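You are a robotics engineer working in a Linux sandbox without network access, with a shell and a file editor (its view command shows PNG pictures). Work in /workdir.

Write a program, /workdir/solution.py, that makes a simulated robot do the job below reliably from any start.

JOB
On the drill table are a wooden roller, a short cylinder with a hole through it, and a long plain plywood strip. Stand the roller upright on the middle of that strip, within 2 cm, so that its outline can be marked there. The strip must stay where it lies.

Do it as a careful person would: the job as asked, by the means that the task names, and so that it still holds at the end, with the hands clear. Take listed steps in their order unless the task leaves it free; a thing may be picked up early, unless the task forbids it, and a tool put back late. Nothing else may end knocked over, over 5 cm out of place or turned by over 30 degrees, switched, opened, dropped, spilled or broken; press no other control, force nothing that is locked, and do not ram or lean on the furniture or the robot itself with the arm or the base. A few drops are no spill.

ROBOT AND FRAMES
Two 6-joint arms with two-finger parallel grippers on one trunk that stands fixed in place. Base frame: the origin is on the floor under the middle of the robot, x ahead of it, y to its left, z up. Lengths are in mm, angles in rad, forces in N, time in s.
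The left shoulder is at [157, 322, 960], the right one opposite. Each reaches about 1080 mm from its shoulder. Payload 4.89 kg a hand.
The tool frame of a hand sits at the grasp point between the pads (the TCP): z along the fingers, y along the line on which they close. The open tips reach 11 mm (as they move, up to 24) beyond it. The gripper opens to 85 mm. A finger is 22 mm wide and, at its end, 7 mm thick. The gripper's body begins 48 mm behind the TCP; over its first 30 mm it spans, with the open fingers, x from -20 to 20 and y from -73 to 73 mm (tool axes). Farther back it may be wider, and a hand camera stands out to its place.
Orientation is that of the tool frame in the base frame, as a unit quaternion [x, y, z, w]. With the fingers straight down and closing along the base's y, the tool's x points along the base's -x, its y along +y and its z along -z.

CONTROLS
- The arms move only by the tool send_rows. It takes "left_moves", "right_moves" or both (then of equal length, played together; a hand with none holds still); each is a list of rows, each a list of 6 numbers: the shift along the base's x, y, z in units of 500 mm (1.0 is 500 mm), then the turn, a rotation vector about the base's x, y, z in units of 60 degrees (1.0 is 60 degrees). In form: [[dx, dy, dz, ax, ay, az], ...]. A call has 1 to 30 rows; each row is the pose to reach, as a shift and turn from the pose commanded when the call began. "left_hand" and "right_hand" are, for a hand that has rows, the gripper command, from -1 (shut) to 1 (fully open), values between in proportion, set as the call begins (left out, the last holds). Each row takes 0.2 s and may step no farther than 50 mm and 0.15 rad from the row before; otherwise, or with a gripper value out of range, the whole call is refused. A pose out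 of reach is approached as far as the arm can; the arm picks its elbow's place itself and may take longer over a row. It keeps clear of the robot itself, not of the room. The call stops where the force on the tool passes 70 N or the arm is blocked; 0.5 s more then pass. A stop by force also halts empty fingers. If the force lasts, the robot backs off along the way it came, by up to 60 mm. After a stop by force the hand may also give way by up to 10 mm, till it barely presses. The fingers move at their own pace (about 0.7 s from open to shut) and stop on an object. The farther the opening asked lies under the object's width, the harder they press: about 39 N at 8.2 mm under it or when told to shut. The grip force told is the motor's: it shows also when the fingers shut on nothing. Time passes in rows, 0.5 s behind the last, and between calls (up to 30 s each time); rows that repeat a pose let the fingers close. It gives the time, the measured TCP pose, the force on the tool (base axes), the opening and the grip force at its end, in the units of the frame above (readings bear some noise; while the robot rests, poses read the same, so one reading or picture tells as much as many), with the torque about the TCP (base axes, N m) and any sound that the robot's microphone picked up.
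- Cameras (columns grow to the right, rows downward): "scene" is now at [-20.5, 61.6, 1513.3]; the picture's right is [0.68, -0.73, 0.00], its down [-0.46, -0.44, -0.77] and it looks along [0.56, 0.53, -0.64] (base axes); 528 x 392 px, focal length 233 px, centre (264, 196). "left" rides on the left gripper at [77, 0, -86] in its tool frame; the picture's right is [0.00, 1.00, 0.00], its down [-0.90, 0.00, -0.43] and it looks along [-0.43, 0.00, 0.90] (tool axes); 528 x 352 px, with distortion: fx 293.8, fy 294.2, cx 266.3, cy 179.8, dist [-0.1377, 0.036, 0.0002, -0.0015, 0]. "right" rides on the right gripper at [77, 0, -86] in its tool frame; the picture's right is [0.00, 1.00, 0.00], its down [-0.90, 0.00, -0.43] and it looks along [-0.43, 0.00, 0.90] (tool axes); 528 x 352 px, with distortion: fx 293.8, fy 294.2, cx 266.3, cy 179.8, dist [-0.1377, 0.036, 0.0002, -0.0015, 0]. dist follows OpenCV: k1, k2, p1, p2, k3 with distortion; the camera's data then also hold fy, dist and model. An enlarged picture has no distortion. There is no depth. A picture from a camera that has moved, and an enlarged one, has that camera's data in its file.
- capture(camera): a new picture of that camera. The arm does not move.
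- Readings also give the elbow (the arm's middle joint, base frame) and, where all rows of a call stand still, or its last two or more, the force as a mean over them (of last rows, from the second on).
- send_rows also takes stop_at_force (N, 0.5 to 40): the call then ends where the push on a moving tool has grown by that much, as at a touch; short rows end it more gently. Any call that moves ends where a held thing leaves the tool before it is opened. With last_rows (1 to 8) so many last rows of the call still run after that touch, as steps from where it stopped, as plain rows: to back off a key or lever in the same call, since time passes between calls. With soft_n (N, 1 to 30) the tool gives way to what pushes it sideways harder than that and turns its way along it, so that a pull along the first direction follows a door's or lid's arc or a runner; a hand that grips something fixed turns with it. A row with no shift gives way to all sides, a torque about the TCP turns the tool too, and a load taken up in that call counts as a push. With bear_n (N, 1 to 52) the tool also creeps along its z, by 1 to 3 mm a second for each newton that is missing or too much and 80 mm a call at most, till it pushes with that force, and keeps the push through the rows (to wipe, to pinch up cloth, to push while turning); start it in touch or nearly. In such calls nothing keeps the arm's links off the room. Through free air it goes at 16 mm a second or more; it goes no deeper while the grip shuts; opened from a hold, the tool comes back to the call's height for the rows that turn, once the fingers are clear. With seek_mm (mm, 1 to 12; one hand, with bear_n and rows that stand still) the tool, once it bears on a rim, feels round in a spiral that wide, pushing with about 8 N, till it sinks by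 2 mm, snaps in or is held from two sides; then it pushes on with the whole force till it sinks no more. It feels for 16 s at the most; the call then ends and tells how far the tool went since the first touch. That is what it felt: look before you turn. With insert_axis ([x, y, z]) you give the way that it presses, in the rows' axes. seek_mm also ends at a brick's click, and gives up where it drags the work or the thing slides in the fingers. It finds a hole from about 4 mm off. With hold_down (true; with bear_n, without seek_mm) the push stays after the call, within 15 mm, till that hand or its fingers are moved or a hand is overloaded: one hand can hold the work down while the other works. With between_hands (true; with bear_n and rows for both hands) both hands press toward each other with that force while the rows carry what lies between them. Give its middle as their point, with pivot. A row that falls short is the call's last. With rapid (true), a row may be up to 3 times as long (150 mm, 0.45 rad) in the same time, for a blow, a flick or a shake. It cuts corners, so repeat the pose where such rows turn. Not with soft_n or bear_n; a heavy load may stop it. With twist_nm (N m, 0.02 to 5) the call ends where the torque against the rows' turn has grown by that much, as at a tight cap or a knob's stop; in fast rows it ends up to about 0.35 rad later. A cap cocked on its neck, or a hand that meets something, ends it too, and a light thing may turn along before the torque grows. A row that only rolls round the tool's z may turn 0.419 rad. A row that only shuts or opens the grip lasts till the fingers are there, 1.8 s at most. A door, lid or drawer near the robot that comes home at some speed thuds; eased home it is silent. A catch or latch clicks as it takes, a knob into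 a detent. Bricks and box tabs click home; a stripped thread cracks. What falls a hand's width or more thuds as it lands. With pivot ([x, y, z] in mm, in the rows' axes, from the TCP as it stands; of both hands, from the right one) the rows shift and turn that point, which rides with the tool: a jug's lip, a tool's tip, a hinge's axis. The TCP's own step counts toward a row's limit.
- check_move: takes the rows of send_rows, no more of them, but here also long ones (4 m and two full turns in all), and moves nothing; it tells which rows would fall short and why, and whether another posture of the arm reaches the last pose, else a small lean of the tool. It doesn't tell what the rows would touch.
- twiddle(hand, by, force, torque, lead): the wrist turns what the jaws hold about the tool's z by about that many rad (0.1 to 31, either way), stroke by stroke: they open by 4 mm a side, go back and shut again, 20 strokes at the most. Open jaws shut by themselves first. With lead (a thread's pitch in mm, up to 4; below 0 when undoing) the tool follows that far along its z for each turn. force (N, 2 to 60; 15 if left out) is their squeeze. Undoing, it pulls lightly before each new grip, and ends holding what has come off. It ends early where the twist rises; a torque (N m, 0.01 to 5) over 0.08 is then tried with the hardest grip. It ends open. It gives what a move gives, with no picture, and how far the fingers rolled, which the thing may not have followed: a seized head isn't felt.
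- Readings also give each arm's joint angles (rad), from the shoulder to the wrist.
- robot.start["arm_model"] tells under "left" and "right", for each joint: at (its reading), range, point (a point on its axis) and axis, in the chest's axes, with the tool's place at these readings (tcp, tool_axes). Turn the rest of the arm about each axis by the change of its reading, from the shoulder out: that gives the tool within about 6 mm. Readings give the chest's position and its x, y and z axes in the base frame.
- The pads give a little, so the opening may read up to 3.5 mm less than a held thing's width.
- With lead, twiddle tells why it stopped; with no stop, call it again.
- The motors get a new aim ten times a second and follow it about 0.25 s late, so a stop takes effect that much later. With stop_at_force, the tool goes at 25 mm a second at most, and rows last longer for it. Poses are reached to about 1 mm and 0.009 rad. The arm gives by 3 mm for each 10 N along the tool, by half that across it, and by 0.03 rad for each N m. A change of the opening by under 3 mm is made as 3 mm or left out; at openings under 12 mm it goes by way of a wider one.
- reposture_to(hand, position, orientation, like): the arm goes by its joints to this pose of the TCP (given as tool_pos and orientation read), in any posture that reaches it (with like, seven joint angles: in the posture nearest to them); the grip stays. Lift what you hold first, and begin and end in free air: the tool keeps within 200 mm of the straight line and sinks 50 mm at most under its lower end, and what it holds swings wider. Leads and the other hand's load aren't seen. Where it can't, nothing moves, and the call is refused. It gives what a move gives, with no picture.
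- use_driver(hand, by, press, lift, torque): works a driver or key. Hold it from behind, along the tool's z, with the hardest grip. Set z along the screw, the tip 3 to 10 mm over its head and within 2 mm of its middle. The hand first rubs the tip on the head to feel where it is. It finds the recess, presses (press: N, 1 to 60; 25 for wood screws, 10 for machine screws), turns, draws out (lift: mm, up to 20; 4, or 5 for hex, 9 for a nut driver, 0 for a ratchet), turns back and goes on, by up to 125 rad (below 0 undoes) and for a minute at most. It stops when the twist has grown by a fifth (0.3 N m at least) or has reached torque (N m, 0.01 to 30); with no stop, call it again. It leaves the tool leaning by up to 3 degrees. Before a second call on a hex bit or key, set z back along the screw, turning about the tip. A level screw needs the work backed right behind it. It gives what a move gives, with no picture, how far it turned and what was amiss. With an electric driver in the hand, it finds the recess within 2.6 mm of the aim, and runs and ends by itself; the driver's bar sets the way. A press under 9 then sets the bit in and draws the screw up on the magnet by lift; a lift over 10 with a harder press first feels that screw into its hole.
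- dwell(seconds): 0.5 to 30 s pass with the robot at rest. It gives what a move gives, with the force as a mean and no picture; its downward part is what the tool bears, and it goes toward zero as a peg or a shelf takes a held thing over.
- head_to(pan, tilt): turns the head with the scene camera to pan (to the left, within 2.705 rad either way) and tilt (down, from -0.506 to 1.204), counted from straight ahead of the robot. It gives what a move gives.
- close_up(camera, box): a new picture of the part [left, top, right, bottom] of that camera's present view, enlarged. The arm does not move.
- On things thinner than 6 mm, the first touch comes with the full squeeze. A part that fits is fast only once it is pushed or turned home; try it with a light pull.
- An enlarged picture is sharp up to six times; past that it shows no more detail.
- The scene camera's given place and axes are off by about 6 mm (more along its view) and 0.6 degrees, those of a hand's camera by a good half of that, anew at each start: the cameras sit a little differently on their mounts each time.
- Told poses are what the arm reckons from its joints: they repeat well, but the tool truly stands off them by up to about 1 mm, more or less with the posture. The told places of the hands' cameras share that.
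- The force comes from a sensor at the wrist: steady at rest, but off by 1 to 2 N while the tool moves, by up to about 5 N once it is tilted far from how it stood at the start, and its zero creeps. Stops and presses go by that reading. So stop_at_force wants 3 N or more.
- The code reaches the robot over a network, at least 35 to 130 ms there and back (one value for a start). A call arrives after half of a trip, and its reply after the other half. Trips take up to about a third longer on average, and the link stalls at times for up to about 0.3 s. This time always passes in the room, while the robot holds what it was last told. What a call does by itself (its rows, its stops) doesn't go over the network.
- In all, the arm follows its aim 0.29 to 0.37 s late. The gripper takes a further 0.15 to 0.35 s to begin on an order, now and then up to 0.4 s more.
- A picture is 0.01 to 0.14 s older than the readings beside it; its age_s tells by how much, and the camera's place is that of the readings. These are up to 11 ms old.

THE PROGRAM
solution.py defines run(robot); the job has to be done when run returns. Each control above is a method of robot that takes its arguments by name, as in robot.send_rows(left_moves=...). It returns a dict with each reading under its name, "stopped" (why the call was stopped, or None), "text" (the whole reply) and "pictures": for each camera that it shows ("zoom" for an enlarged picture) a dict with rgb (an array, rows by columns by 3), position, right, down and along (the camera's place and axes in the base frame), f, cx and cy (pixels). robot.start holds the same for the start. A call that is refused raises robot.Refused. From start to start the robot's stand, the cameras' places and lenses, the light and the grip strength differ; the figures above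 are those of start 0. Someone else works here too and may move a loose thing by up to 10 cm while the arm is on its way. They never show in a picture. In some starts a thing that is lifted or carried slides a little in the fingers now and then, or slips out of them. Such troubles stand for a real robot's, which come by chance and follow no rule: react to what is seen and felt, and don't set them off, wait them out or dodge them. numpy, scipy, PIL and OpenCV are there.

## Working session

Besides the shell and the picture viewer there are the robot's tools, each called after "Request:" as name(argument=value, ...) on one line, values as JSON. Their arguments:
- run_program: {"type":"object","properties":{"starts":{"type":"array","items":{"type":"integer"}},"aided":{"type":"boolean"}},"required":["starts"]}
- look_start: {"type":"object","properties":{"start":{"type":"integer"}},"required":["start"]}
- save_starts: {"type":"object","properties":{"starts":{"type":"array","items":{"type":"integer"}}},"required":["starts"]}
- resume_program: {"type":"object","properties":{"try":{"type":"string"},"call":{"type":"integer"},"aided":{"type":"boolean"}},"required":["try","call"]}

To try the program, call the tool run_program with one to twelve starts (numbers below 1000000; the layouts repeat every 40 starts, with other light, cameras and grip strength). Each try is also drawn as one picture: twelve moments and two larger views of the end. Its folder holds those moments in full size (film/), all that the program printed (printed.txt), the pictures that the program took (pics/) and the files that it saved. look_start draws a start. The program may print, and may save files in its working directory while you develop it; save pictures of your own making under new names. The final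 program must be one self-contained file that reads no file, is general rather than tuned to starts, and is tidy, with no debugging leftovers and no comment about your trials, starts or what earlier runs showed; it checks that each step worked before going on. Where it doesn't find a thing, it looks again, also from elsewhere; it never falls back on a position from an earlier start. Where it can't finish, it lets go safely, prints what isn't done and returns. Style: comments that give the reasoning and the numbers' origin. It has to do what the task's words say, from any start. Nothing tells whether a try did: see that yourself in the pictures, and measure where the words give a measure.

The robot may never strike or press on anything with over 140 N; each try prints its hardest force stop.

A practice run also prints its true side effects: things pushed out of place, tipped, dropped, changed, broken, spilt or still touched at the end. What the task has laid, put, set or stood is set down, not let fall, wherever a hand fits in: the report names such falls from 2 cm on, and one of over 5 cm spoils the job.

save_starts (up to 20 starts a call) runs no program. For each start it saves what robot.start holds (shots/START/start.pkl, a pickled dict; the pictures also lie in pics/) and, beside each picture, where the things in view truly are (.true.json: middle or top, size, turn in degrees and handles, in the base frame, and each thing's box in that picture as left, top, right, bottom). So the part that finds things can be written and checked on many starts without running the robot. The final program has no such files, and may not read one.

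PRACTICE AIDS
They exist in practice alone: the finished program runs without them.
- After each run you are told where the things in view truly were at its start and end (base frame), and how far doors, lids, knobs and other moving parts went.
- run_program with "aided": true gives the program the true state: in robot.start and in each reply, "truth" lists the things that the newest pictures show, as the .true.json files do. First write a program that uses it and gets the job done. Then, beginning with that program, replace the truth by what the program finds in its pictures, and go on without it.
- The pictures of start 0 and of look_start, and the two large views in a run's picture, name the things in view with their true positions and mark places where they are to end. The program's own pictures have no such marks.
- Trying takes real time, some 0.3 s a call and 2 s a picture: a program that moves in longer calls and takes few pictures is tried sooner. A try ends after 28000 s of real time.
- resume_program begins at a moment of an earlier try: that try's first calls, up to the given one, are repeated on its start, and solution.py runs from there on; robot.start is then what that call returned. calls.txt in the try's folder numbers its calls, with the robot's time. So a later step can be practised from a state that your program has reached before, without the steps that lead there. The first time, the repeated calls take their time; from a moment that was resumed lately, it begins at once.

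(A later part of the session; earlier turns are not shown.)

View /tmp/a.png

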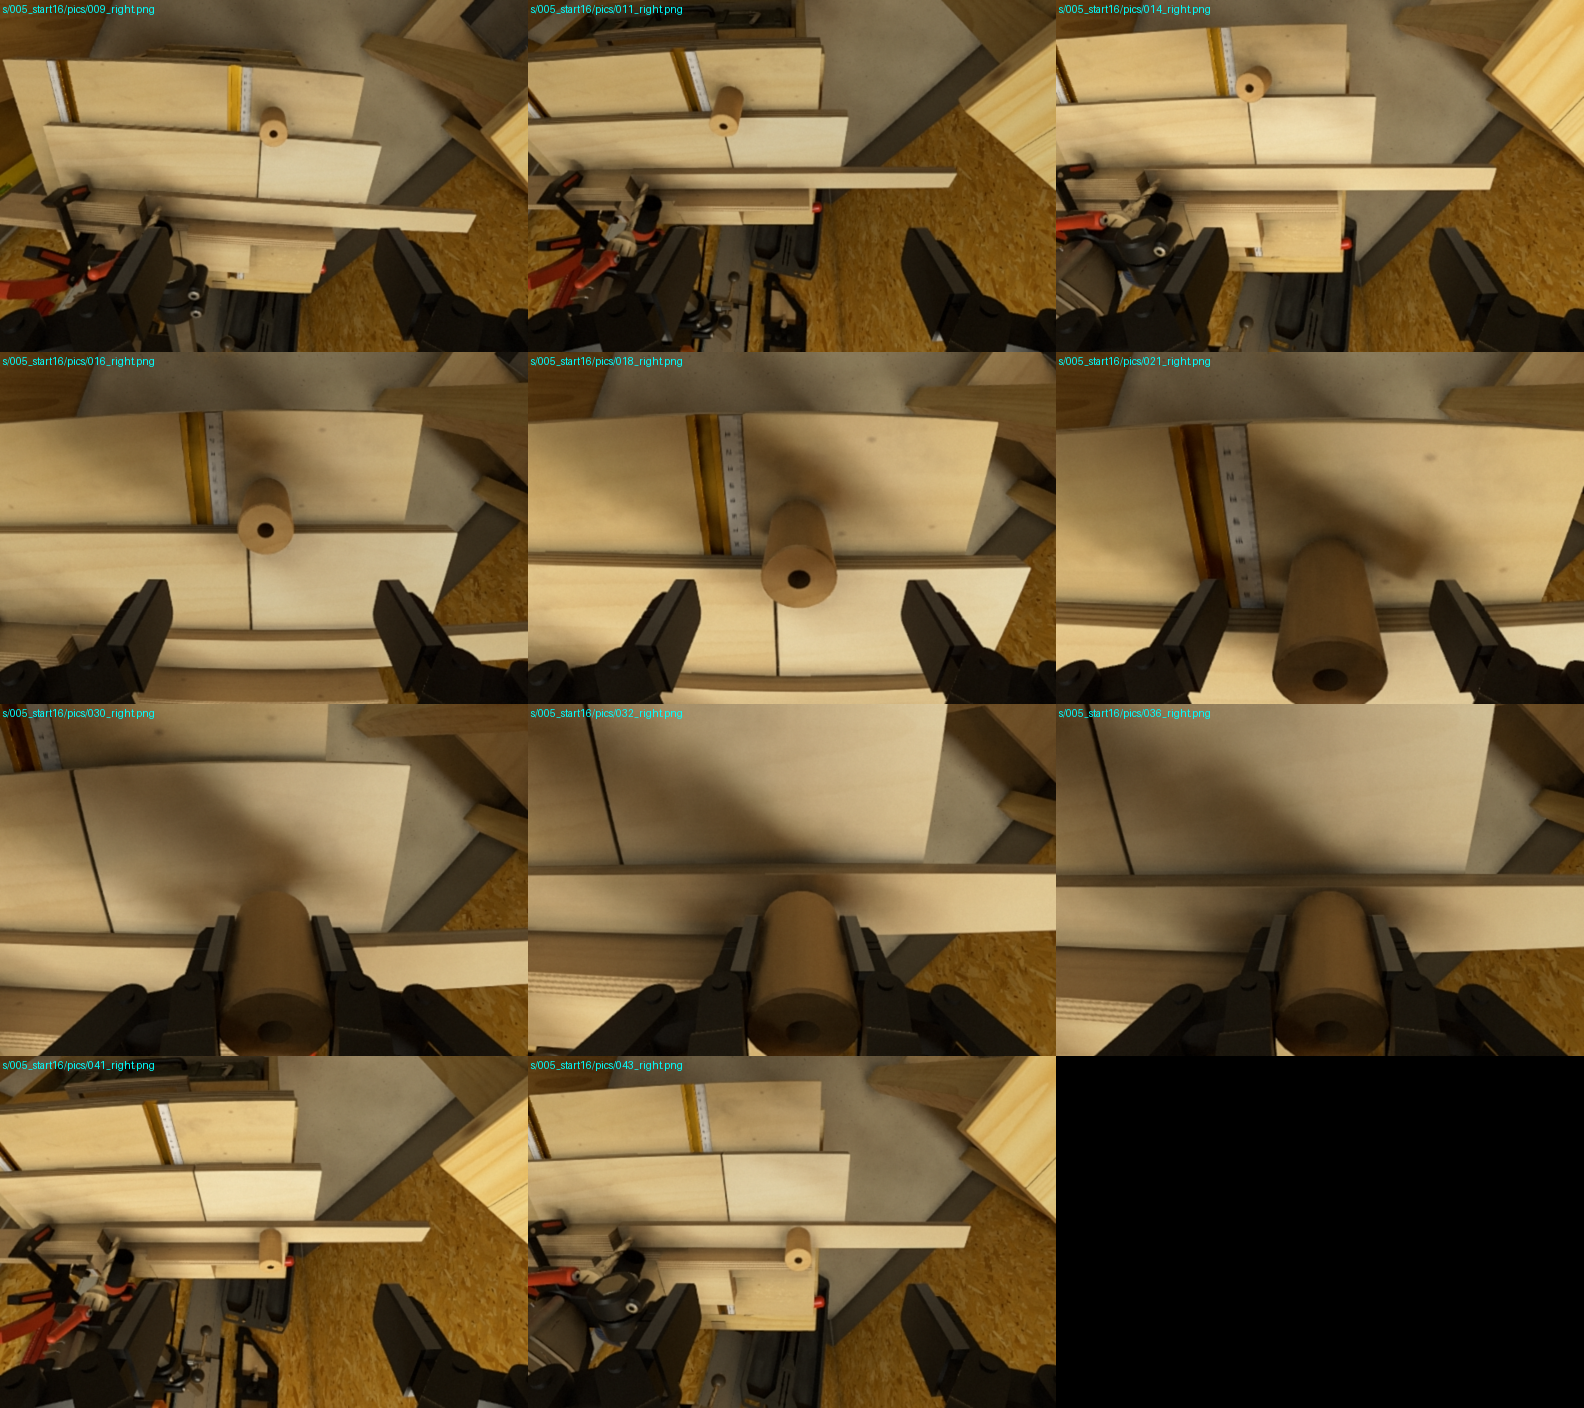

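Request:
run_program(starts=[20,21,22,23,24,25,26,27,28,29,30,31], aided=true)

```text
start 20: the program ran to its end; ended at 74 s after 59 calls; force stops 0; side effects: none; picture: runs/006_start20/film.png
truly, at the start (base frame, mm): wooden roller middle [735.0, -269.0, 855.0], turned -135.0 degrees; plywood strip middle [889.0, -218.0, 850.0], turned -102.0 degrees; gear slider middle [796.0, -465.0, 1091.0], slid to -0.0 (shut 0.0, open 22.0); chuck sleeve middle [837.0, -454.0, 990.0], turned to 0.0 degrees (shut 0.0, open 180.0); drill chuck middle [837.0, -454.0, 981.0], turned to 0.0 degrees (shut 0.0, open 360.0); electric drill middle [886.0, -442.0, 1120.0], slid to -0.0 (shut 0.0, open 48.0); drill bit middle [837.0, -454.0, 920.0], turned -135.0 degrees; clamp trigger middle [849.0, -581.0, 999.0], turned to -0.0 degrees (shut 0.0, open 14.0); backing board middle [788.0, -459.0, 834.0], turned -102.0 degrees; bar clamp middle [860.0, -584.0, 898.0], turned -102.0 degrees; stop block middle [823.0, -542.0, 863.0], turned -102.0 degrees; clamp jaw middle [863.0, -584.0, 934.0], slid to 50.2 (shut 0.0, open 100.0)
truly, at the end (base frame, mm): wooden roller middle [891.0, -217.0, 888.0], turned -124.0 degrees; plywood strip middle [889.0, -218.0, 850.0], turned -102.0 degrees; gear slider middle [796.0, -465.0, 1091.0], slid to -0.0 (shut 0.0, open 22.0); electric drill middle [886.0, -442.0, 1120.0], slid to -0.0 (shut 0.0, open 48.0); orange clamp lever middle [975.0, -399.0, 1104.0], turned to -0.0 degrees (shut 0.0, open 80.0); chuck sleeve middle [837.0, -454.0, 990.0], turned to 0.0 degrees (shut 0.0, open 180.0); drill chuck middle [837.0, -454.0, 981.0], turned to 0.0 degrees (shut 0.0, open 360.0); support board middle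 [839.0, -217.0, 834.0], turned -102.0 degrees; drill bit middle [837.0, -454.0, 920.0], turned -135.0 degrees; drill carriage middle [1028.0, -469.0, 1035.0], slid to -0.0 (shut 0.0, open 27.0); backing board middle [788.0, -459.0, 834.0], turned -102.0 degrees; drill fence middle [903.0, -466.0, 852.0], slid to 0.0 (shut 0.0, open 20.0); boom crank middle [1104.0, -405.0, 978.0], turned to -0.0 degrees (shut 0.0, open 280.0)
truly, parts that move: gear slider slides from 0 (shut) to 22 (open) mm: -0 at the start, -0 to -0 on the way, -0 at the end; chuck sleeve turns from 0 (shut) to 180 (open) degrees: 0 at the start, 0 to 0 on the way, 0 at the end; drill chuck turns from 0 (shut) to 360 (open) degrees: 0 at the start, 0 to 0 on the way, 0 at the end; electric drill slides from 0 (shut) to 48 (open) mm: -0 at the start, -0 to -0 on the way, -0 at the end; clamp trigger turns from 0 (shut) to 14 (open) degrees: -0 at the start, -0 to -0 on the way, -0 at the end; clamp jaw slides from 0 (shut) to 100 (open) mm: 50.2 at the start, 50.2 to 50.2 on the way, 50.2 at the end; orange clamp lever turns from 0 (shut) to 80 (open) degrees: -0 at the start, -0 to -0 on the way, -0 at the end; drill carriage slides from 0 (shut) to 27 (open) mm: -0 at the start, -0 to -0 on the way, -0 at the end
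Done: the roller stands upright on the strip, 2 mm from its middle.

start 21: the program ran to its end; ended at 66 s after 54 calls; force stops 0; side effects: none; picture: runs/006_start21/film.png
truly, at the start (base frame, mm): wooden roller middle [660.0, 330.0, 855.0], turned -90.0 degrees; plywood strip middle [733.0, 474.0, 850.0], turned -57.0 degrees; support board middle [697.0, 439.0, 834.0], turned -57.0 degrees
truly, at the end (base frame, mm): wooden roller middle [733.0, 475.0, 888.0], turned -80.0 degrees; plywood strip middle [733.0, 474.0, 850.0], turned -57.0 degrees; electric drill middle [889.0, 313.0, 1120.0], slid to -0.0 (shut 0.0, open 48.0); orange clamp lever middle [922.0, 407.0, 1104.0], turned to -0.0 degrees (shut 0.0, open 80.0); chuck sleeve middle [863.0, 270.0, 990.0], turned to 0.0 degrees (shut 0.0, open 180.0); drill chuck middle [863.0, 270.0, 981.0], turned to 0.0 degrees (shut 0.0, open 360.0); support board middle [697.0, 439.0, 834.0], turned -57.0 degrees; drill bit middle [863.0, 270.0, 920.0], turned -90.0 degrees; drill carriage middle [1009.0, 395.0, 1035.0], slid to -0.0 (shut 0.0, open 27.0); backing board middle [832.0, 233.0, 834.0], turned -57.0 degrees; clamp trigger middle [961.0, 189.0, 999.0], turned to -0.0 degrees (shut 0.0, open 14.0); drill fence middle [918.0, 309.0, 852.0], slid to 0.0 (shut 0.0, open 20.0); boom crank middle [1017.0, 494.0, 978.0], turned to -0.0 degrees (shut 0.0, open 280.0)
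truly, parts that move: chuck sleeve turns from 0 (shut) to 180 (open) degrees: 0 at the start, 0 to 0 on the way, 0 at the end; drill chuck turns from 0 (shut) to 360 (open) degrees: 0 at the start, 0 to 0 on the way, 0 at the end; electric drill slides from 0 (shut) to 48 (open) mm: -0 at the start, -0 to -0 on the way, -0 at the end; orange clamp lever turns from 0 (shut) to 80 (open) degrees: -0 at the start, -0 to -0 on the way, -0 at the end; gear slider slides from 0 (shut) to 22 (open) mm: -0 at the start, -0 to -0 on the way, -0 at the end; clamp trigger turns from 0 (shut) to 14 (open) degrees: -0 at the start, -0 to -0 on the way, -0 at the end; drill carriage slides from 0 (shut) to 27 (open) mm: -0 at the start, -0 to -0 on the way, -0 at the end; drill fence slides from 0 (shut) to 20 (open) mm: 0 at the start, 0 to 0 on the way, 0 at the end
Done: the roller stands upright on the strip, 1 mm from its middle.

start 22: the program ran to its end; ended at 46 s after 36 calls; force stops 0; side effects: none; picture: runs/006_start22/film.png
truly, at the start (base frame, mm): wooden roller middle [771.0, -304.0, 855.0], turned -135.0 degrees; plywood strip middle [924.0, -254.0, 850.0], turned -102.0 degrees; clear case lid middle [872.0, 324.0, 1015.0], turned to 0.0 degrees (shut 0.0, open 120.0); electric drill middle [921.0, -478.0, 1120.0], slid to -0.0 (shut 0.0, open 48.0); drill bit middle [872.0, -490.0, 920.0], turned -135.0 degrees
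truly, at the end (base frame, mm): wooden roller middle [924.0, -251.0, 888.0], turned -135.0 degrees; plywood strip middle [924.0, -254.0, 850.0], turned -102.0 degrees; electric drill middle [921.0, -478.0, 1120.0], slid to -0.0 (shut 0.0, open 48.0); orange clamp lever middle [1011.0, -435.0, 1104.0], turned to -0.0 degrees (shut 0.0, open 80.0); chuck sleeve middle [872.0, -490.0, 990.0], turned to 0.0 degrees (shut 0.0, open 180.0); drill chuck middle [872.0, -490.0, 981.0], turned to 0.0 degrees (shut 0.0, open 360.0); support board middle [874.0, -252.0, 834.0], turned -102.0 degrees; drill bit middle [872.0, -490.0, 920.0], turned -135.0 degrees; drill carriage middle [1064.0, -504.0, 1035.0], slid to -0.0 (shut 0.0, open 27.0); backing board middle [823.0, -494.0, 834.0], turned -102.0 degrees; drill fence middle [939.0, -501.0, 852.0], slid to 0.0 (shut 0.0, open 20.0); boom crank middle [1139.0, -440.0, 978.0], turned to -0.0 degrees (shut 0.0, open 280.0)
truly, parts that move: clear case lid turns from 0 (shut) to 120 (open) degrees: 0 at the start, 0 to 0 on the way, 0 at the end; electric drill slides from 0 (shut) to 48 (open) mm: -0 at the start, -0 to -0 on the way, -0 at the end; orange clamp lever turns from 0 (shut) to 80 (open) degrees: -0 at the start, -0 to -0 on the way, -0 at the end; chuck sleeve turns from 0 (shut) to 180 (open) degrees: 0 at the start, 0 to 0 on the way, 0 at the end; clamp trigger turns from 0 (shut) to 14 (open) degrees: -0 at the start, -0 to -0 on the way, -0 at the end; drill carriage slides from 0 (shut) to 27 (open) mm: -0 at the start, -0 to -0 on the way, -0 at the end; drill fence slides from 0 (shut) to 20 (open) mm: 0 at the start, 0 to 0 on the way, 0 at the end; clamp jaw slides from 0 (shut) to 100 (open) mm: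 50.2 at the start, 50.2 to 50.2 on the way, 50.2 at the end
Done: the roller stands upright on the strip, 1 mm from its middle.

start 23: the program ran to its end; ended at 78 s after 64 calls; force stops 0; side effects: none; picture: runs/006_start23/film.png
truly, at the start (base frame, mm): wooden roller middle [735.0, -269.0, 855.0], turned -135.0 degrees; plywood strip middle [889.0, -218.0, 850.0], turned -102.0 degrees; gear slider middle [796.0, -465.0, 1091.0], slid to -0.0 (shut 0.0, open 22.0); clamp trigger middle [849.0, -581.0, 999.0], turned to -0.0 degrees (shut 0.0, open 14.0); chuck sleeve middle [837.0, -454.0, 990.0], turned to 0.0 degrees (shut 0.0, open 180.0); drill chuck middle [837.0, -454.0, 981.0], turned to 0.0 degrees (shut 0.0, open 360.0); bar clamp middle [860.0, -584.0, 898.0], turned -102.0 degrees; drill bit middle [837.0, -454.0, 920.0], turned -135.0 degrees; clamp jaw middle [863.0, -584.0, 934.0], slid to 50.2 (shut 0.0, open 100.0); stop block middle [823.0, -542.0, 863.0], turned -102.0 degrees; electric drill middle [886.0, -442.0, 1120.0], slid to -0.0 (shut 0.0, open 48.0); backing board middle [788.0, -459.0, 834.0], turned -102.0 degrees; drill fence middle [903.0, -466.0, 852.0], slid to 0.0 (shut 0.0, open 20.0); fence knob middle [921.0, -608.0, 860.0], turned to 0.0 degrees (shut 0.0, open 180.0); orange clamp lever middle [975.0, -399.0, 1104.0], turned to -0.0 degrees (shut 0.0, open 80.0)
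truly, at the end (base frame, mm): wooden roller middle [890.0, -215.0, 888.0], turned -124.0 degrees; plywood strip middle [889.0, -218.0, 850.0], turned -102.0 degrees; gear slider middle [796.0, -465.0, 1091.0], slid to -0.0 (shut 0.0, open 22.0); electric drill middle [886.0, -442.0, 1120.0], slid to -0.0 (shut 0.0, open 48.0); orange clamp lever middle [975.0, -399.0, 1104.0], turned to -0.0 degrees (shut 0.0, open 80.0); chuck sleeve middle [837.0, -454.0, 990.0], turned to 0.0 degrees (shut 0.0, open 180.0); drill chuck middle [837.0, -454.0, 981.0], turned to 0.0 degrees (shut 0.0, open 360.0); support board middle [839.0, -217.0, 834.0], turned -102.0 degrees; drill bit middle [837.0, -454.0, 920.0], turned -135.0 degrees; drill carriage middle [1028.0, -469.0, 1035.0], slid to -0.0 (shut 0.0, open 27.0); backing board middle [788.0, -459.0, 834.0], turned -102.0 degrees; drill fence middle [903.0, -466.0, 852.0], slid to 0.0 (shut 0.0, open 20.0); boom crank middle [1104.0, -405.0, 978.0], turned to -0.0 degrees (shut 0.0, open 280.0)
truly, parts that move: gear slider slides from 0 (shut) to 22 (open) mm: -0 at the start, -0 to -0 on the way, -0 at the end; clamp trigger turns from 0 (shut) to 14 (open) degrees: -0 at the start, -0 to -0 on the way, -0 at the end; chuck sleeve turns from 0 (shut) to 180 (open) degrees: 0 at the start, 0 to 0 on the way, 0 at the end; drill chuck turns from 0 (shut) to 360 (open) degrees: 0 at the start, 0 to 0 on the way, 0 at the end; clamp jaw slides from 0 (shut) to 100 (open) mm: 50.2 at the start, 50.2 to 50.2 on the way, 50.2 at the end; electric drill slides from 0 (shut) to 48 (open) mm: -0 at the start, -0 to -0 on the way, -0 at the end; drill fence slides from 0 (shut) to 20 (open) mm: 0 at the start, 0 to 0 on the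 way, 0 at the end; fence knob turns from 0 (shut) to 180 (open) degrees: 0 at the start, 0 to 0 on the way, 0 at the end
Done: the roller stands upright on the strip, 1 mm from its middle.

start 24: the program ran to its end; ended at 46 s after 36 calls; force stops 0; side effects: none; picture: runs/006_start24/film.png
truly, at the start (base frame, mm): wooden roller middle [771.0, -304.0, 855.0], turned -135.0 degrees; plywood strip middle [924.0, -254.0, 850.0], turned -102.0 degrees; drill bit middle [872.0, -490.0, 920.0], turned -135.0 degrees; backing board middle [823.0, -494.0, 834.0], turned -102.0 degrees; electric drill middle [921.0, -478.0, 1120.0], slid to -0.0 (shut 0.0, open 48.0); clear case lid middle [872.0, 324.0, 1015.0], turned to 0.0 degrees (shut 0.0, open 120.0); bar clamp middle [895.0, -619.0, 898.0], turned -102.0 degrees; stop block middle [858.0, -577.0, 863.0], turned -102.0 degrees; dowel pin middle [899.0, 314.0, 998.0], turned -45.0 degrees; clamp jaw middle [898.0, -620.0, 934.0], slid to 50.2 (shut 0.0, open 100.0); dowel case middle [884.0, 336.0, 980.0], turned -135.0 degrees; support board middle [874.0, -252.0, 834.0], turned -102.0 degrees
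truly, at the end (base frame, mm): wooden roller middle [925.0, -251.0, 888.0], turned -134.0 degrees; plywood strip middle [924.0, -254.0, 850.0], turned -102.0 degrees; electric drill middle [921.0, -478.0, 1120.0], slid to -0.0 (shut 0.0, open 48.0); chuck sleeve middle [872.0, -490.0, 990.0], turned to 0.0 degrees (shut 0.0, open 180.0); drill chuck middle [872.0, -490.0, 981.0], turned to 0.0 degrees (shut 0.0, open 360.0); support board middle [874.0, -252.0, 834.0], turned -102.0 degrees; drill bit middle [872.0, -490.0, 920.0], turned -135.0 degrees; drill carriage middle [1064.0, -504.0, 1035.0], slid to -0.0 (shut 0.0, open 27.0); backing board middle [823.0, -494.0, 834.0], turned -102.0 degrees; drill fence middle [939.0, -501.0, 852.0], slid to 0.0 (shut 0.0, open 20.0); boom crank middle [1139.0, -440.0, 978.0], turned to -0.0 degrees (shut 0.0, open 280.0)
truly, parts that move: electric drill slides from 0 (shut) to 48 (open) mm: -0 at the start, -0 to -0 on the way, -0 at the end; clear case lid turns from 0 (shut) to 120 (open) degrees: 0 at the start, 0 to 0 on the way, 0 at the end; clamp jaw slides from 0 (shut) to 100 (open) mm: 50.2 at the start, 50.2 to 50.2 on the way, 50.2 at the end; chuck sleeve turns from 0 (shut) to 180 (open) degrees: 0 at the start, 0 to 0 on the way, 0 at the end; drill chuck turns from 0 (shut) to 360 (open) degrees: 0 at the start, 0 to 0 on the way, 0 at the end; orange clamp lever turns from 0 (shut) to 80 (open) degrees: -0 at the start, -0 to -0 on the way, -0 at the end; clamp trigger turns from 0 (shut) to 14 (open) degrees: -0 at the start, -0 to -0 on the way, -0 at the end; drill carriage slides from 0 (shut) to 27 (open) mm: -0 at the start, -0 to -0 on the way, -0 at the end
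Done: the roller stands upright on the strip, 2 mm from its middle.

start 25: the program ran to its end; ended at 50 s after 41 calls; force stops 0; side effects: none; picture: runs/006_start25/film.png
truly, at the start (base frame, mm): wooden roller middle [735.0, -269.0, 855.0], turned -135.0 degrees; plywood strip middle [889.0, -218.0, 850.0], turned -102.0 degrees; chuck sleeve middle [837.0, -454.0, 990.0], turned to 0.0 degrees (shut 0.0, open 180.0); drill bit middle [837.0, -454.0, 920.0], turned -135.0 degrees; backing board middle [788.0, -459.0, 834.0], turned -102.0 degrees; electric drill middle [886.0, -442.0, 1120.0], slid to -0.0 (shut 0.0, open 48.0); bar clamp middle [860.0, -584.0, 898.0], turned -102.0 degrees; stop block middle [823.0, -542.0, 863.0], turned -102.0 degrees; clamp jaw middle [863.0, -584.0, 934.0], slid to 50.2 (shut 0.0, open 100.0); support board middle [839.0, -217.0, 834.0], turned -102.0 degrees
truly, at the end (base frame, mm): wooden roller middle [891.0, -219.0, 888.0], turned -139.0 degrees; plywood strip middle [889.0, -218.0, 850.0], turned -102.0 degrees; electric drill middle [886.0, -442.0, 1120.0], slid to -0.0 (shut 0.0, open 48.0); orange clamp lever middle [975.0, -399.0, 1104.0], turned to -0.0 degrees (shut 0.0, open 80.0); chuck sleeve middle [837.0, -454.0, 990.0], turned to 0.0 degrees (shut 0.0, open 180.0); drill chuck middle [837.0, -454.0, 981.0], turned to 0.0 degrees (shut 0.0, open 360.0); support board middle [839.0, -217.0, 834.0], turned -102.0 degrees; drill bit middle [837.0, -454.0, 920.0], turned -135.0 degrees; drill carriage middle [1028.0, -469.0, 1035.0], slid to -0.0 (shut 0.0, open 27.0); backing board middle [788.0, -459.0, 834.0], turned -102.0 degrees; drill fence middle [903.0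, -466.0, 852.0], slid to 0.0 (shut 0.0, open 20.0); boom crank middle [1104.0, -405.0, 978.0], turned to -0.0 degrees (shut 0.0, open 280.0)
truly, parts that move: chuck sleeve turns from 0 (shut) to 180 (open) degrees: 0 at the start, 0 to 0 on the way, 0 at the end; electric drill slides from 0 (shut) to 48 (open) mm: -0 at the start, -0 to -0 on the way, -0 at the end; clamp jaw slides from 0 (shut) to 100 (open) mm: 50.2 at the start, 50.2 to 50.2 on the way, 50.2 at the end; drill chuck turns from 0 (shut) to 360 (open) degrees: 0 at the start, 0 to 0 on the way, 0 at the end; orange clamp lever turns from 0 (shut) to 80 (open) degrees: -0 at the start, -0 to -0 on the way, -0 at the end; clamp trigger turns from 0 (shut) to 14 (open) degrees: -0 at the start, -0 to -0 on the way, -0 at the end; drill carriage slides from 0 (shut) to 27 (open) mm: -0 at the start, -0 to -0 on the way, -0 at the end; drill fence slides from 0 (shut) to 20 (open) mm: 0 at the start, 0 to 0 on the way, 0 at the end
Done: the roller stands upright on the strip, 3 mm from its middle.

start 26: the program ran to its end; ended at 105 s after 74 calls; force stops 0; side effects: none; picture: runs/006_start26/film.png
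truly, at the start (base frame, mm): wooden roller middle [771.0, -304.0, 855.0], turned -135.0 degrees; plywood strip middle [924.0, -254.0, 850.0], turned -102.0 degrees; chuck sleeve middle [872.0, -490.0, 990.0], turned to 0.0 degrees (shut 0.0, open 180.0); drill chuck middle [872.0, -490.0, 981.0], turned to 0.0 degrees (shut 0.0, open 360.0); electric drill middle [921.0, -478.0, 1120.0], slid to -0.0 (shut 0.0, open 48.0); clamp trigger middle [884.0, -617.0, 999.0], turned to -0.0 degrees (shut 0.0, open 14.0); drill bit middle [872.0, -490.0, 920.0], turned -135.0 degrees; bar clamp middle [895.0, -619.0, 898.0], turned -102.0 degrees; backing board middle [823.0, -494.0, 834.0], turned -102.0 degrees; stop block middle [858.0, -577.0, 863.0], turned -102.0 degrees; clamp jaw middle [898.0, -620.0, 934.0], slid to 50.2 (shut 0.0, open 100.0)
truly, at the end (base frame, mm): wooden roller middle [926.0, -254.0, 888.0], turned -125.0 degrees; plywood strip middle [924.0, -254.0, 850.0], turned -102.0 degrees; electric drill middle [921.0, -478.0, 1120.0], slid to -0.0 (shut 0.0, open 48.0); orange clamp lever middle [1011.0, -435.0, 1104.0], turned to -0.0 degrees (shut 0.0, open 80.0); chuck sleeve middle [872.0, -490.0, 990.0], turned to 0.0 degrees (shut 0.0, open 180.0); drill chuck middle [872.0, -490.0, 981.0], turned to 0.0 degrees (shut 0.0, open 360.0); support board middle [874.0, -252.0, 834.0], turned -102.0 degrees; drill bit middle [872.0, -490.0, 920.0], turned -135.0 degrees; drill carriage middle [1064.0, -504.0, 1035.0], slid to -0.0 (shut 0.0, open 27.0); backing board middle [823.0, -494.0, 834.0], turned -102.0 degrees; drill fence middle [939.0, -501.0, 852.0], slid to 0.0 (shut 0.0, open 20.0); boom crank middle [1139.0, -440.0, 978.0],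 turned to -0.0 degrees (shut 0.0, open 280.0)
truly, parts that move: chuck sleeve turns from 0 (shut) to 180 (open) degrees: 0 at the start, 0 to 0 on the way, 0 at the end; drill chuck turns from 0 (shut) to 360 (open) degrees: 0 at the start, 0 to 0 on the way, 0 at the end; electric drill slides from 0 (shut) to 48 (open) mm: -0 at the start, -0 to -0 on the way, -0 at the end; clamp trigger turns from 0 (shut) to 14 (open) degrees: -0 at the start, -0 to -0 on the way, -0 at the end; clamp jaw slides from 0 (shut) to 100 (open) mm: 50.2 at the start, 50.2 to 50.2 on the way, 50.2 at the end; gear slider slides from 0 (shut) to 22 (open) mm: -0 at the start, -0 to -0 on the way, -0 at the end; orange clamp lever turns from 0 (shut) to 80 (open) degrees: -0 at the start, -0 to -0 on the way, -0 at the end; drill carriage slides from 0 (shut) to 27 (open) mm: -0 at the start, -0 to -0 on the way, -0 at the end
Done: the roller stands upright on the strip, 3 mm from its middle.

start 27: the program ran to its end; ended at 49 s after 41 calls; force stops 0; side effects: none; picture: runs/006_start27/film.png
truly, at the start (base frame, mm): wooden roller middle [735.0, -269.0, 855.0], turned -135.0 degrees; plywood strip middle [889.0, -218.0, 850.0], turned -102.0 degrees; chuck sleeve middle [837.0, -454.0, 990.0], turned to 0.0 degrees (shut 0.0, open 180.0); drill chuck middle [837.0, -454.0, 981.0], turned to 0.0 degrees (shut 0.0, open 360.0); drill bit middle [837.0, -454.0, 920.0], turned -135.0 degrees; electric drill middle [886.0, -442.0, 1120.0], slid to -0.0 (shut 0.0, open 48.0); backing board middle [788.0, -459.0, 834.0], turned -102.0 degrees; bar clamp middle [860.0, -584.0, 898.0], turned -102.0 degrees; stop block middle [823.0, -542.0, 863.0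], turned -102.0 degrees; clamp jaw middle [863.0, -584.0, 934.0], slid to 50.2 (shut 0.0, open 100.0); orange clamp lever middle [975.0, -399.0, 1104.0], turned to -0.0 degrees (shut 0.0, open 80.0); support board middle [839.0, -217.0, 834.0], turned -102.0 degrees; drill fence middle [903.0, -466.0, 852.0], slid to 0.0 (shut 0.0, open 20.0)
truly, at the end (base frame, mm): wooden roller middle [890.0, -219.0, 888.0], turned -144.0 degrees; plywood strip middle [889.0, -218.0, 850.0], turned -102.0 degrees; gear slider middle [796.0, -465.0, 1091.0], slid to -0.0 (shut 0.0, open 22.0); electric drill middle [886.0, -442.0, 1120.0], slid to -0.0 (shut 0.0, open 48.0); orange clamp lever middle [975.0, -399.0, 1104.0], turned to -0.0 degrees (shut 0.0, open 80.0); chuck sleeve middle [837.0, -454.0, 990.0], turned to 0.0 degrees (shut 0.0, open 180.0); drill chuck middle [837.0, -454.0, 981.0], turned to 0.0 degrees (shut 0.0, open 360.0); support board middle [839.0, -217.0, 834.0], turned -102.0 degrees; drill bit middle [837.0, -454.0, 920.0], turned -135.0 degrees; drill carriage middle [1028.0, -469.0, 1035.0], slid to -0.0 (shut 0.0, open 27.0); backing board middle [788.0, -459.0, 834.0], turned -102.0 degrees; drill fence middle [903.0, -466.0, 852.0], slid to 0.0 (shut 0.0, open 20.0); boom crank middle [1104.0, -405.0, 978.0], turned to -0.0 degrees (shut 0.0, open 280.0)
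truly, parts that move: chuck sleeve turns from 0 (shut) to 180 (open) degrees: 0 at the start, 0 to 0 on the way, 0 at the end; drill chuck turns from 0 (shut) to 360 (open) degrees: 0 at the start, 0 to 0 on the way, 0 at the end; electric drill slides from 0 (shut) to 48 (open) mm: -0 at the start, -0 to -0 on the way, -0 at the end; clamp jaw slides from 0 (shut) to 100 (open) mm: 50.2 at the start, 50.2 to 50.2 on the way, 50.2 at the end; orange clamp lever turns from 0 (shut) to 80 (open) degrees: -0 at the start, -0 to -0 on the way, -0 at the end; drill fence slides from 0 (shut) to 20 (open) mm: 0 at the start, 0 to 0 on the way, 0 at the end; clamp trigger turns from 0 (shut) to 14 (open) degrees: -0 at the start, -0 to -0 on the way, -0 at the end; drill carriage slides from 0 (shut) to 27 (open) mm: -0 at the start, -0 to -0 on the way, -0 at the end
Done: the roller stands upright on the strip, 1 mm from its middle.

start 28: the program ran to its end; ended at 46 s after 36 calls; force stops 0; side effects: none; picture: runs/006_start28/film.png
truly, at the start (base frame, mm): wooden roller middle [771.0, -304.0, 855.0], turned -135.0 degrees; plywood strip middle [924.0, -254.0, 850.0], turned -102.0 degrees; drill bit middle [872.0, -490.0, 920.0], turned -135.0 degrees; backing board middle [823.0, -494.0, 834.0], turned -102.0 degrees; bar clamp middle [895.0, -619.0, 898.0], turned -102.0 degrees; electric drill middle [921.0, -478.0, 1120.0], slid to -0.0 (shut 0.0, open 48.0); clamp trigger middle [884.0, -617.0, 999.0], turned to -0.0 degrees (shut 0.0, open 14.0); stop block middle [858.0, -577.0, 863.0], turned -102.0 degrees
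truly, at the end (base frame, mm): wooden roller middle [924.0, -253.0, 888.0], turned -134.0 degrees; plywood strip middle [924.0, -254.0, 850.0], turned -102.0 degrees; electric drill middle [921.0, -478.0, 1120.0], slid to -0.0 (shut 0.0, open 48.0); chuck sleeve middle [872.0, -490.0, 990.0], turned to 0.0 degrees (shut 0.0, open 180.0); drill chuck middle [872.0, -490.0, 981.0], turned to 0.0 degrees (shut 0.0, open 360.0); support board middle [874.0, -252.0, 834.0], turned -102.0 degrees; drill bit middle [872.0, -490.0, 920.0], turned -135.0 degrees; drill carriage middle [1064.0, -504.0, 1035.0], slid to -0.0 (shut 0.0, open 27.0); backing board middle [823.0, -494.0, 834.0], turned -102.0 degrees; drill fence middle [939.0, -501.0, 852.0], slid to 0.0 (shut 0.0, open 20.0); boom crank middle [1139.0, -440.0, 978.0], turned to -0.0 degrees (shut 0.0, open 280.0)
truly, parts that move: electric drill slides from 0 (shut) to 48 (open) mm: -0 at the start, -0 to -0 on the way, -0 at the end; clamp trigger turns from 0 (shut) to 14 (open) degrees: -0 at the start, -0 to -0 on the way, -0 at the end; chuck sleeve turns from 0 (shut) to 180 (open) degrees: 0 at the start, 0 to 0 on the way, 0 at the end; drill chuck turns from 0 (shut) to 360 (open) degrees: 0 at the start, 0 to 0 on the way, 0 at the end; orange clamp lever turns from 0 (shut) to 80 (open) degrees: -0 at the start, -0 to -0 on the way, -0 at the end; drill carriage slides from 0 (shut) to 27 (open) mm: -0 at the start, -0 to -0 on the way, -0 at the end; drill fence slides from 0 (shut) to 20 (open) mm: 0 at the start, 0 to 0 on the way, 0 at the end; clamp jaw slides from 0 (shut) to 100 (open) mm: 50.2 at the start, 50.2 to 50.2 on the way, 50.2 at the end
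Done: the roller stands upright on the strip, 1 mm from its middle.

start 29: the program ran to its end; ended at 50 s after 41 calls; force stops 0; side effects: none; picture: runs/006_start29/film.png
truly, at the start (base frame, mm): wooden roller middle [735.0, -269.0, 855.0], turned -135.0 degrees; plywood strip middle [889.0, -218.0, 850.0], turned -102.0 degrees; drill bit middle [837.0, -454.0, 920.0], turned -135.0 degrees; backing board middle [788.0, -459.0, 834.0], turned -102.0 degrees; electric drill middle [886.0, -442.0, 1120.0], slid to -0.0 (shut 0.0, open 48.0); bar clamp middle [860.0, -584.0, 898.0], turned -102.0 degrees; stop block middle [823.0, -542.0, 863.0], turned -102.0 degrees; clamp jaw middle [863.0, -584.0, 934.0], slid to 50.2 (shut 0.0, open 100.0); support board middle [839.0, -217.0, 834.0], turned -102.0 degrees
truly, at the end (base frame, mm): wooden roller middle [889.0, -215.0, 888.0], turned -123.0 degrees; plywood strip middle [889.0, -218.0, 850.0], turned -102.0 degrees; electric drill middle [886.0, -442.0, 1120.0], slid to -0.0 (shut 0.0, open 48.0); orange clamp lever middle [975.0, -399.0, 1104.0], turned to -0.0 degrees (shut 0.0, open 80.0); chuck sleeve middle [837.0, -454.0, 990.0], turned to 0.0 degrees (shut 0.0, open 180.0); drill chuck middle [837.0, -454.0, 981.0], turned to 0.0 degrees (shut 0.0, open 360.0); support board middle [839.0, -217.0, 834.0], turned -102.0 degrees; drill bit middle [837.0, -454.0, 920.0], turned -135.0 degrees; drill carriage middle [1028.0, -469.0, 1035.0], slid to -0.0 (shut 0.0, open 27.0); backing board middle [788.0, -459.0, 834.0], turned -102.0 degrees; drill fence middle [903.0, -466.0, 852.0], slid to 0.0 (shut 0.0, open 20.0); boom crank middle [1104.0, -405.0, 978.0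], turned to -0.0 degrees (shut 0.0, open 280.0)
truly, parts that move: electric drill slides from 0 (shut) to 48 (open) mm: -0 at the start, -0 to -0 on the way, -0 at the end; clamp jaw slides from 0 (shut) to 100 (open) mm: 50.2 at the start, 50.2 to 50.2 on the way, 50.2 at the end; chuck sleeve turns from 0 (shut) to 180 (open) degrees: 0 at the start, 0 to 0 on the way, 0 at the end; drill chuck turns from 0 (shut) to 360 (open) degrees: 0 at the start, 0 to 0 on the way, 0 at the end; clamp trigger turns from 0 (shut) to 14 (open) degrees: -0 at the start, -0 to -0 on the way, -0 at the end; orange clamp lever turns from 0 (shut) to 80 (open) degrees: -0 at the start, -0 to -0 on the way, -0 at the end; drill carriage slides from 0 (shut) to 27 (open) mm: -0 at the start, -0 to -0 on the way, -0 at the end; drill fence slides from 0 (shut) to 20 (open) mm: 0 at the start, 0 to 0 on the way, 0 at the end
Done: the roller stands upright on the strip, 1 mm from its middle.

start 30: the program ran to its end; ended at 44 s after 36 calls; force stops 0; side effects: none; picture: runs/006_start30/film.png
truly, at the start (base frame, mm): wooden roller middle [771.0, -304.0, 855.0], turned -135.0 degrees; plywood strip middle [924.0, -254.0, 850.0], turned -102.0 degrees; chuck sleeve middle [872.0, -490.0, 990.0], turned to 0.0 degrees (shut 0.0, open 180.0); drill chuck middle [872.0, -490.0, 981.0], turned to 0.0 degrees (shut 0.0, open 360.0); electric drill middle [921.0, -478.0, 1120.0], slid to -0.0 (shut 0.0, open 48.0); clamp trigger middle [884.0, -617.0, 999.0], turned to -0.0 degrees (shut 0.0, open 14.0); bar clamp middle [895.0, -619.0, 898.0], turned -102.0 degrees; drill bit middle [872.0, -490.0, 920.0], turned -135.0 degrees; clamp jaw middle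 [898.0, -620.0, 934.0], slid to 50.2 (shut 0.0, open 100.0); backing board middle [823.0, -494.0, 834.0], turned -102.0 degrees; stop block middle [858.0, -577.0, 863.0], turned -102.0 degrees; orange clamp lever middle [1011.0, -435.0, 1104.0], turned to -0.0 degrees (shut 0.0, open 80.0)
truly, at the end (base frame, mm): wooden roller middle [923.0, -253.0, 888.0], turned -123.0 degrees; plywood strip middle [924.0, -254.0, 850.0], turned -102.0 degrees; electric drill middle [921.0, -478.0, 1120.0], slid to -0.0 (shut 0.0, open 48.0); orange clamp lever middle [1011.0, -435.0, 1104.0], turned to -0.0 degrees (shut 0.0, open 80.0); chuck sleeve middle [872.0, -490.0, 990.0], turned to 0.0 degrees (shut 0.0, open 180.0); drill chuck middle [872.0, -490.0, 981.0], turned to 0.0 degrees (shut 0.0, open 360.0); support board middle [874.0, -252.0, 834.0], turned -102.0 degrees; drill bit middle [872.0, -490.0, 920.0], turned -135.0 degrees; drill carriage middle [1064.0, -504.0, 1035.0], slid to -0.0 (shut 0.0, open 27.0); backing board middle [823.0, -494.0, 834.0], turned -102.0 degrees; drill fence middle [939.0, -501.0, 852.0], slid to 0.0 (shut 0.0, open 20.0); boom crank middle [1139.0, -440.0, 978.0], turned to -0.0 degrees (shut 0.0, open 280.0)
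truly, parts that move: chuck sleeve turns from 0 (shut) to 180 (open) degrees: 0 at the start, 0 to 0 on the way, 0 at the end; drill chuck turns from 0 (shut) to 360 (open) degrees: 0 at the start, 0 to 0 on the way, 0 at the end; electric drill slides from 0 (shut) to 48 (open) mm: -0 at the start, -0 to -0 on the way, -0 at the end; clamp trigger turns from 0 (shut) to 14 (open) degrees: -0 at the start, -0 to -0 on the way, -0 at the end; clamp jaw slides from 0 (shut) to 100 (open) mm: 50.2 at the start, 50.2 to 50.2 on the way, 50.2 at the end; orange clamp lever turns from 0 (shut) to 80 (open) degrees: -0 at the start, -0 to -0 on the way, -0 at the end; drill carriage slides from 0 (shut) to 27 (open) mm: -0 at the start, -0 to -0 on the way, -0 at the end; drill fence slides from 0 (shut) to 20 (open) mm: 0 at the start, 0 to 0 on the way, 0 at the end
Done: the roller stands upright on the strip, 2 mm from its middle.

start 31: the program ran to its end; ended at 46 s after 36 calls; force stops 0; side effects: none; picture: runs/006_start31/film.png
truly, at the start (base frame, mm): wooden roller middle [735.0, -269.0, 855.0], turned -135.0 degrees; plywood strip middle [889.0, -219.0, 850.0], turned -102.0 degrees; chuck sleeve middle [836.0, -454.0, 990.0], turned to 0.0 degrees (shut 0.0, open 180.0); electric drill middle [886.0, -443.0, 1120.0], slid to -0.0 (shut 0.0, open 48.0); drill chuck middle [836.0, -454.0, 981.0], turned to 0.0 degrees (shut 0.0, open 360.0); clamp trigger middle [849.0, -581.0, 999.0], turned to -0.0 degrees (shut 0.0, open 14.0); bar clamp middle [859.0, -584.0, 898.0], turned -102.0 degrees; drill bit middle [836.0, -454.0, 920.0], turned -135.0 degrees; clamp jaw middle [863.0, -584.0, 934.0], slid to 50.2 (shut 0.0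, open 100.0); stop block middle [823.0, -542.0, 863.0], turned -102.0 degrees; backing board middle [788.0, -459.0, 834.0], turned -102.0 degrees; drill fence middle [903.0, -466.0, 852.0], slid to 0.0 (shut 0.0, open 20.0); drill carriage middle [1028.0, -469.0, 1035.0], slid to -0.0 (shut 0.0, open 27.0); fence knob middle [921.0, -608.0, 860.0], turned to 0.0 degrees (shut 0.0, open 180.0)
truly, at the end (base frame, mm): wooden roller middle [890.0, -216.0, 888.0], turned -134.0 degrees; plywood strip middle [889.0, -219.0, 850.0], turned -102.0 degrees; electric drill middle [886.0, -443.0, 1120.0], slid to -0.0 (shut 0.0, open 48.0); chuck sleeve middle [836.0, -454.0, 990.0], turned to 0.0 degrees (shut 0.0, open 180.0); drill chuck middle [836.0, -454.0, 981.0], turned to 0.0 degrees (shut 0.0, open 360.0); support board middle [839.0, -217.0, 834.0], turned -102.0 degrees; drill bit middle [836.0, -454.0, 920.0], turned -135.0 degrees; drill carriage middle [1028.0, -469.0, 1035.0], slid to -0.0 (shut 0.0, open 27.0); backing board middle [788.0, -459.0, 834.0], turned -102.0 degrees; drill fence middle [903.0, -466.0, 852.0], slid to 0.0 (shut 0.0, open 20.0); boom crank middle [1104.0, -405.0, 978.0], turned to -0.0 degrees (shut 0.0, open 280.0)
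truly, parts that move: chuck sleeve turns from 0 (shut) to 180 (open) degrees: 0 at the start, 0 to 0 on the way, 0 at the end; electric drill slides from 0 (shut) to 48 (open) mm: -0 at the start, -0 to -0 on the way, -0 at the end; drill chuck turns from 0 (shut) to 360 (open) degrees: 0 at the start, 0 to 0 on the way, 0 at the end; clamp trigger turns from 0 (shut) to 14 (open) degrees: -0 at the start, -0 to -0 on the way, -0 at the end; clamp jaw slides from 0 (shut) to 100 (open) mm: 50.2 at the start, 50.2 to 50.2 on the way, 50.2 at the end; drill fence slides from 0 (shut) to 20 (open) mm: 0 at the start, 0 to 0 on the way, 0 at the end; drill carriage slides from 0 (shut) to 27 (open) mm: -0 at the start, -0 to -0 on the way, -0 at the end; fence knob turns from 0 (shut) to 180 (open) degrees: 0 at the start, 0 to 0 on the way, 0 at the end
Done: the roller stands upright on the strip, 1 mm from its middle.
```

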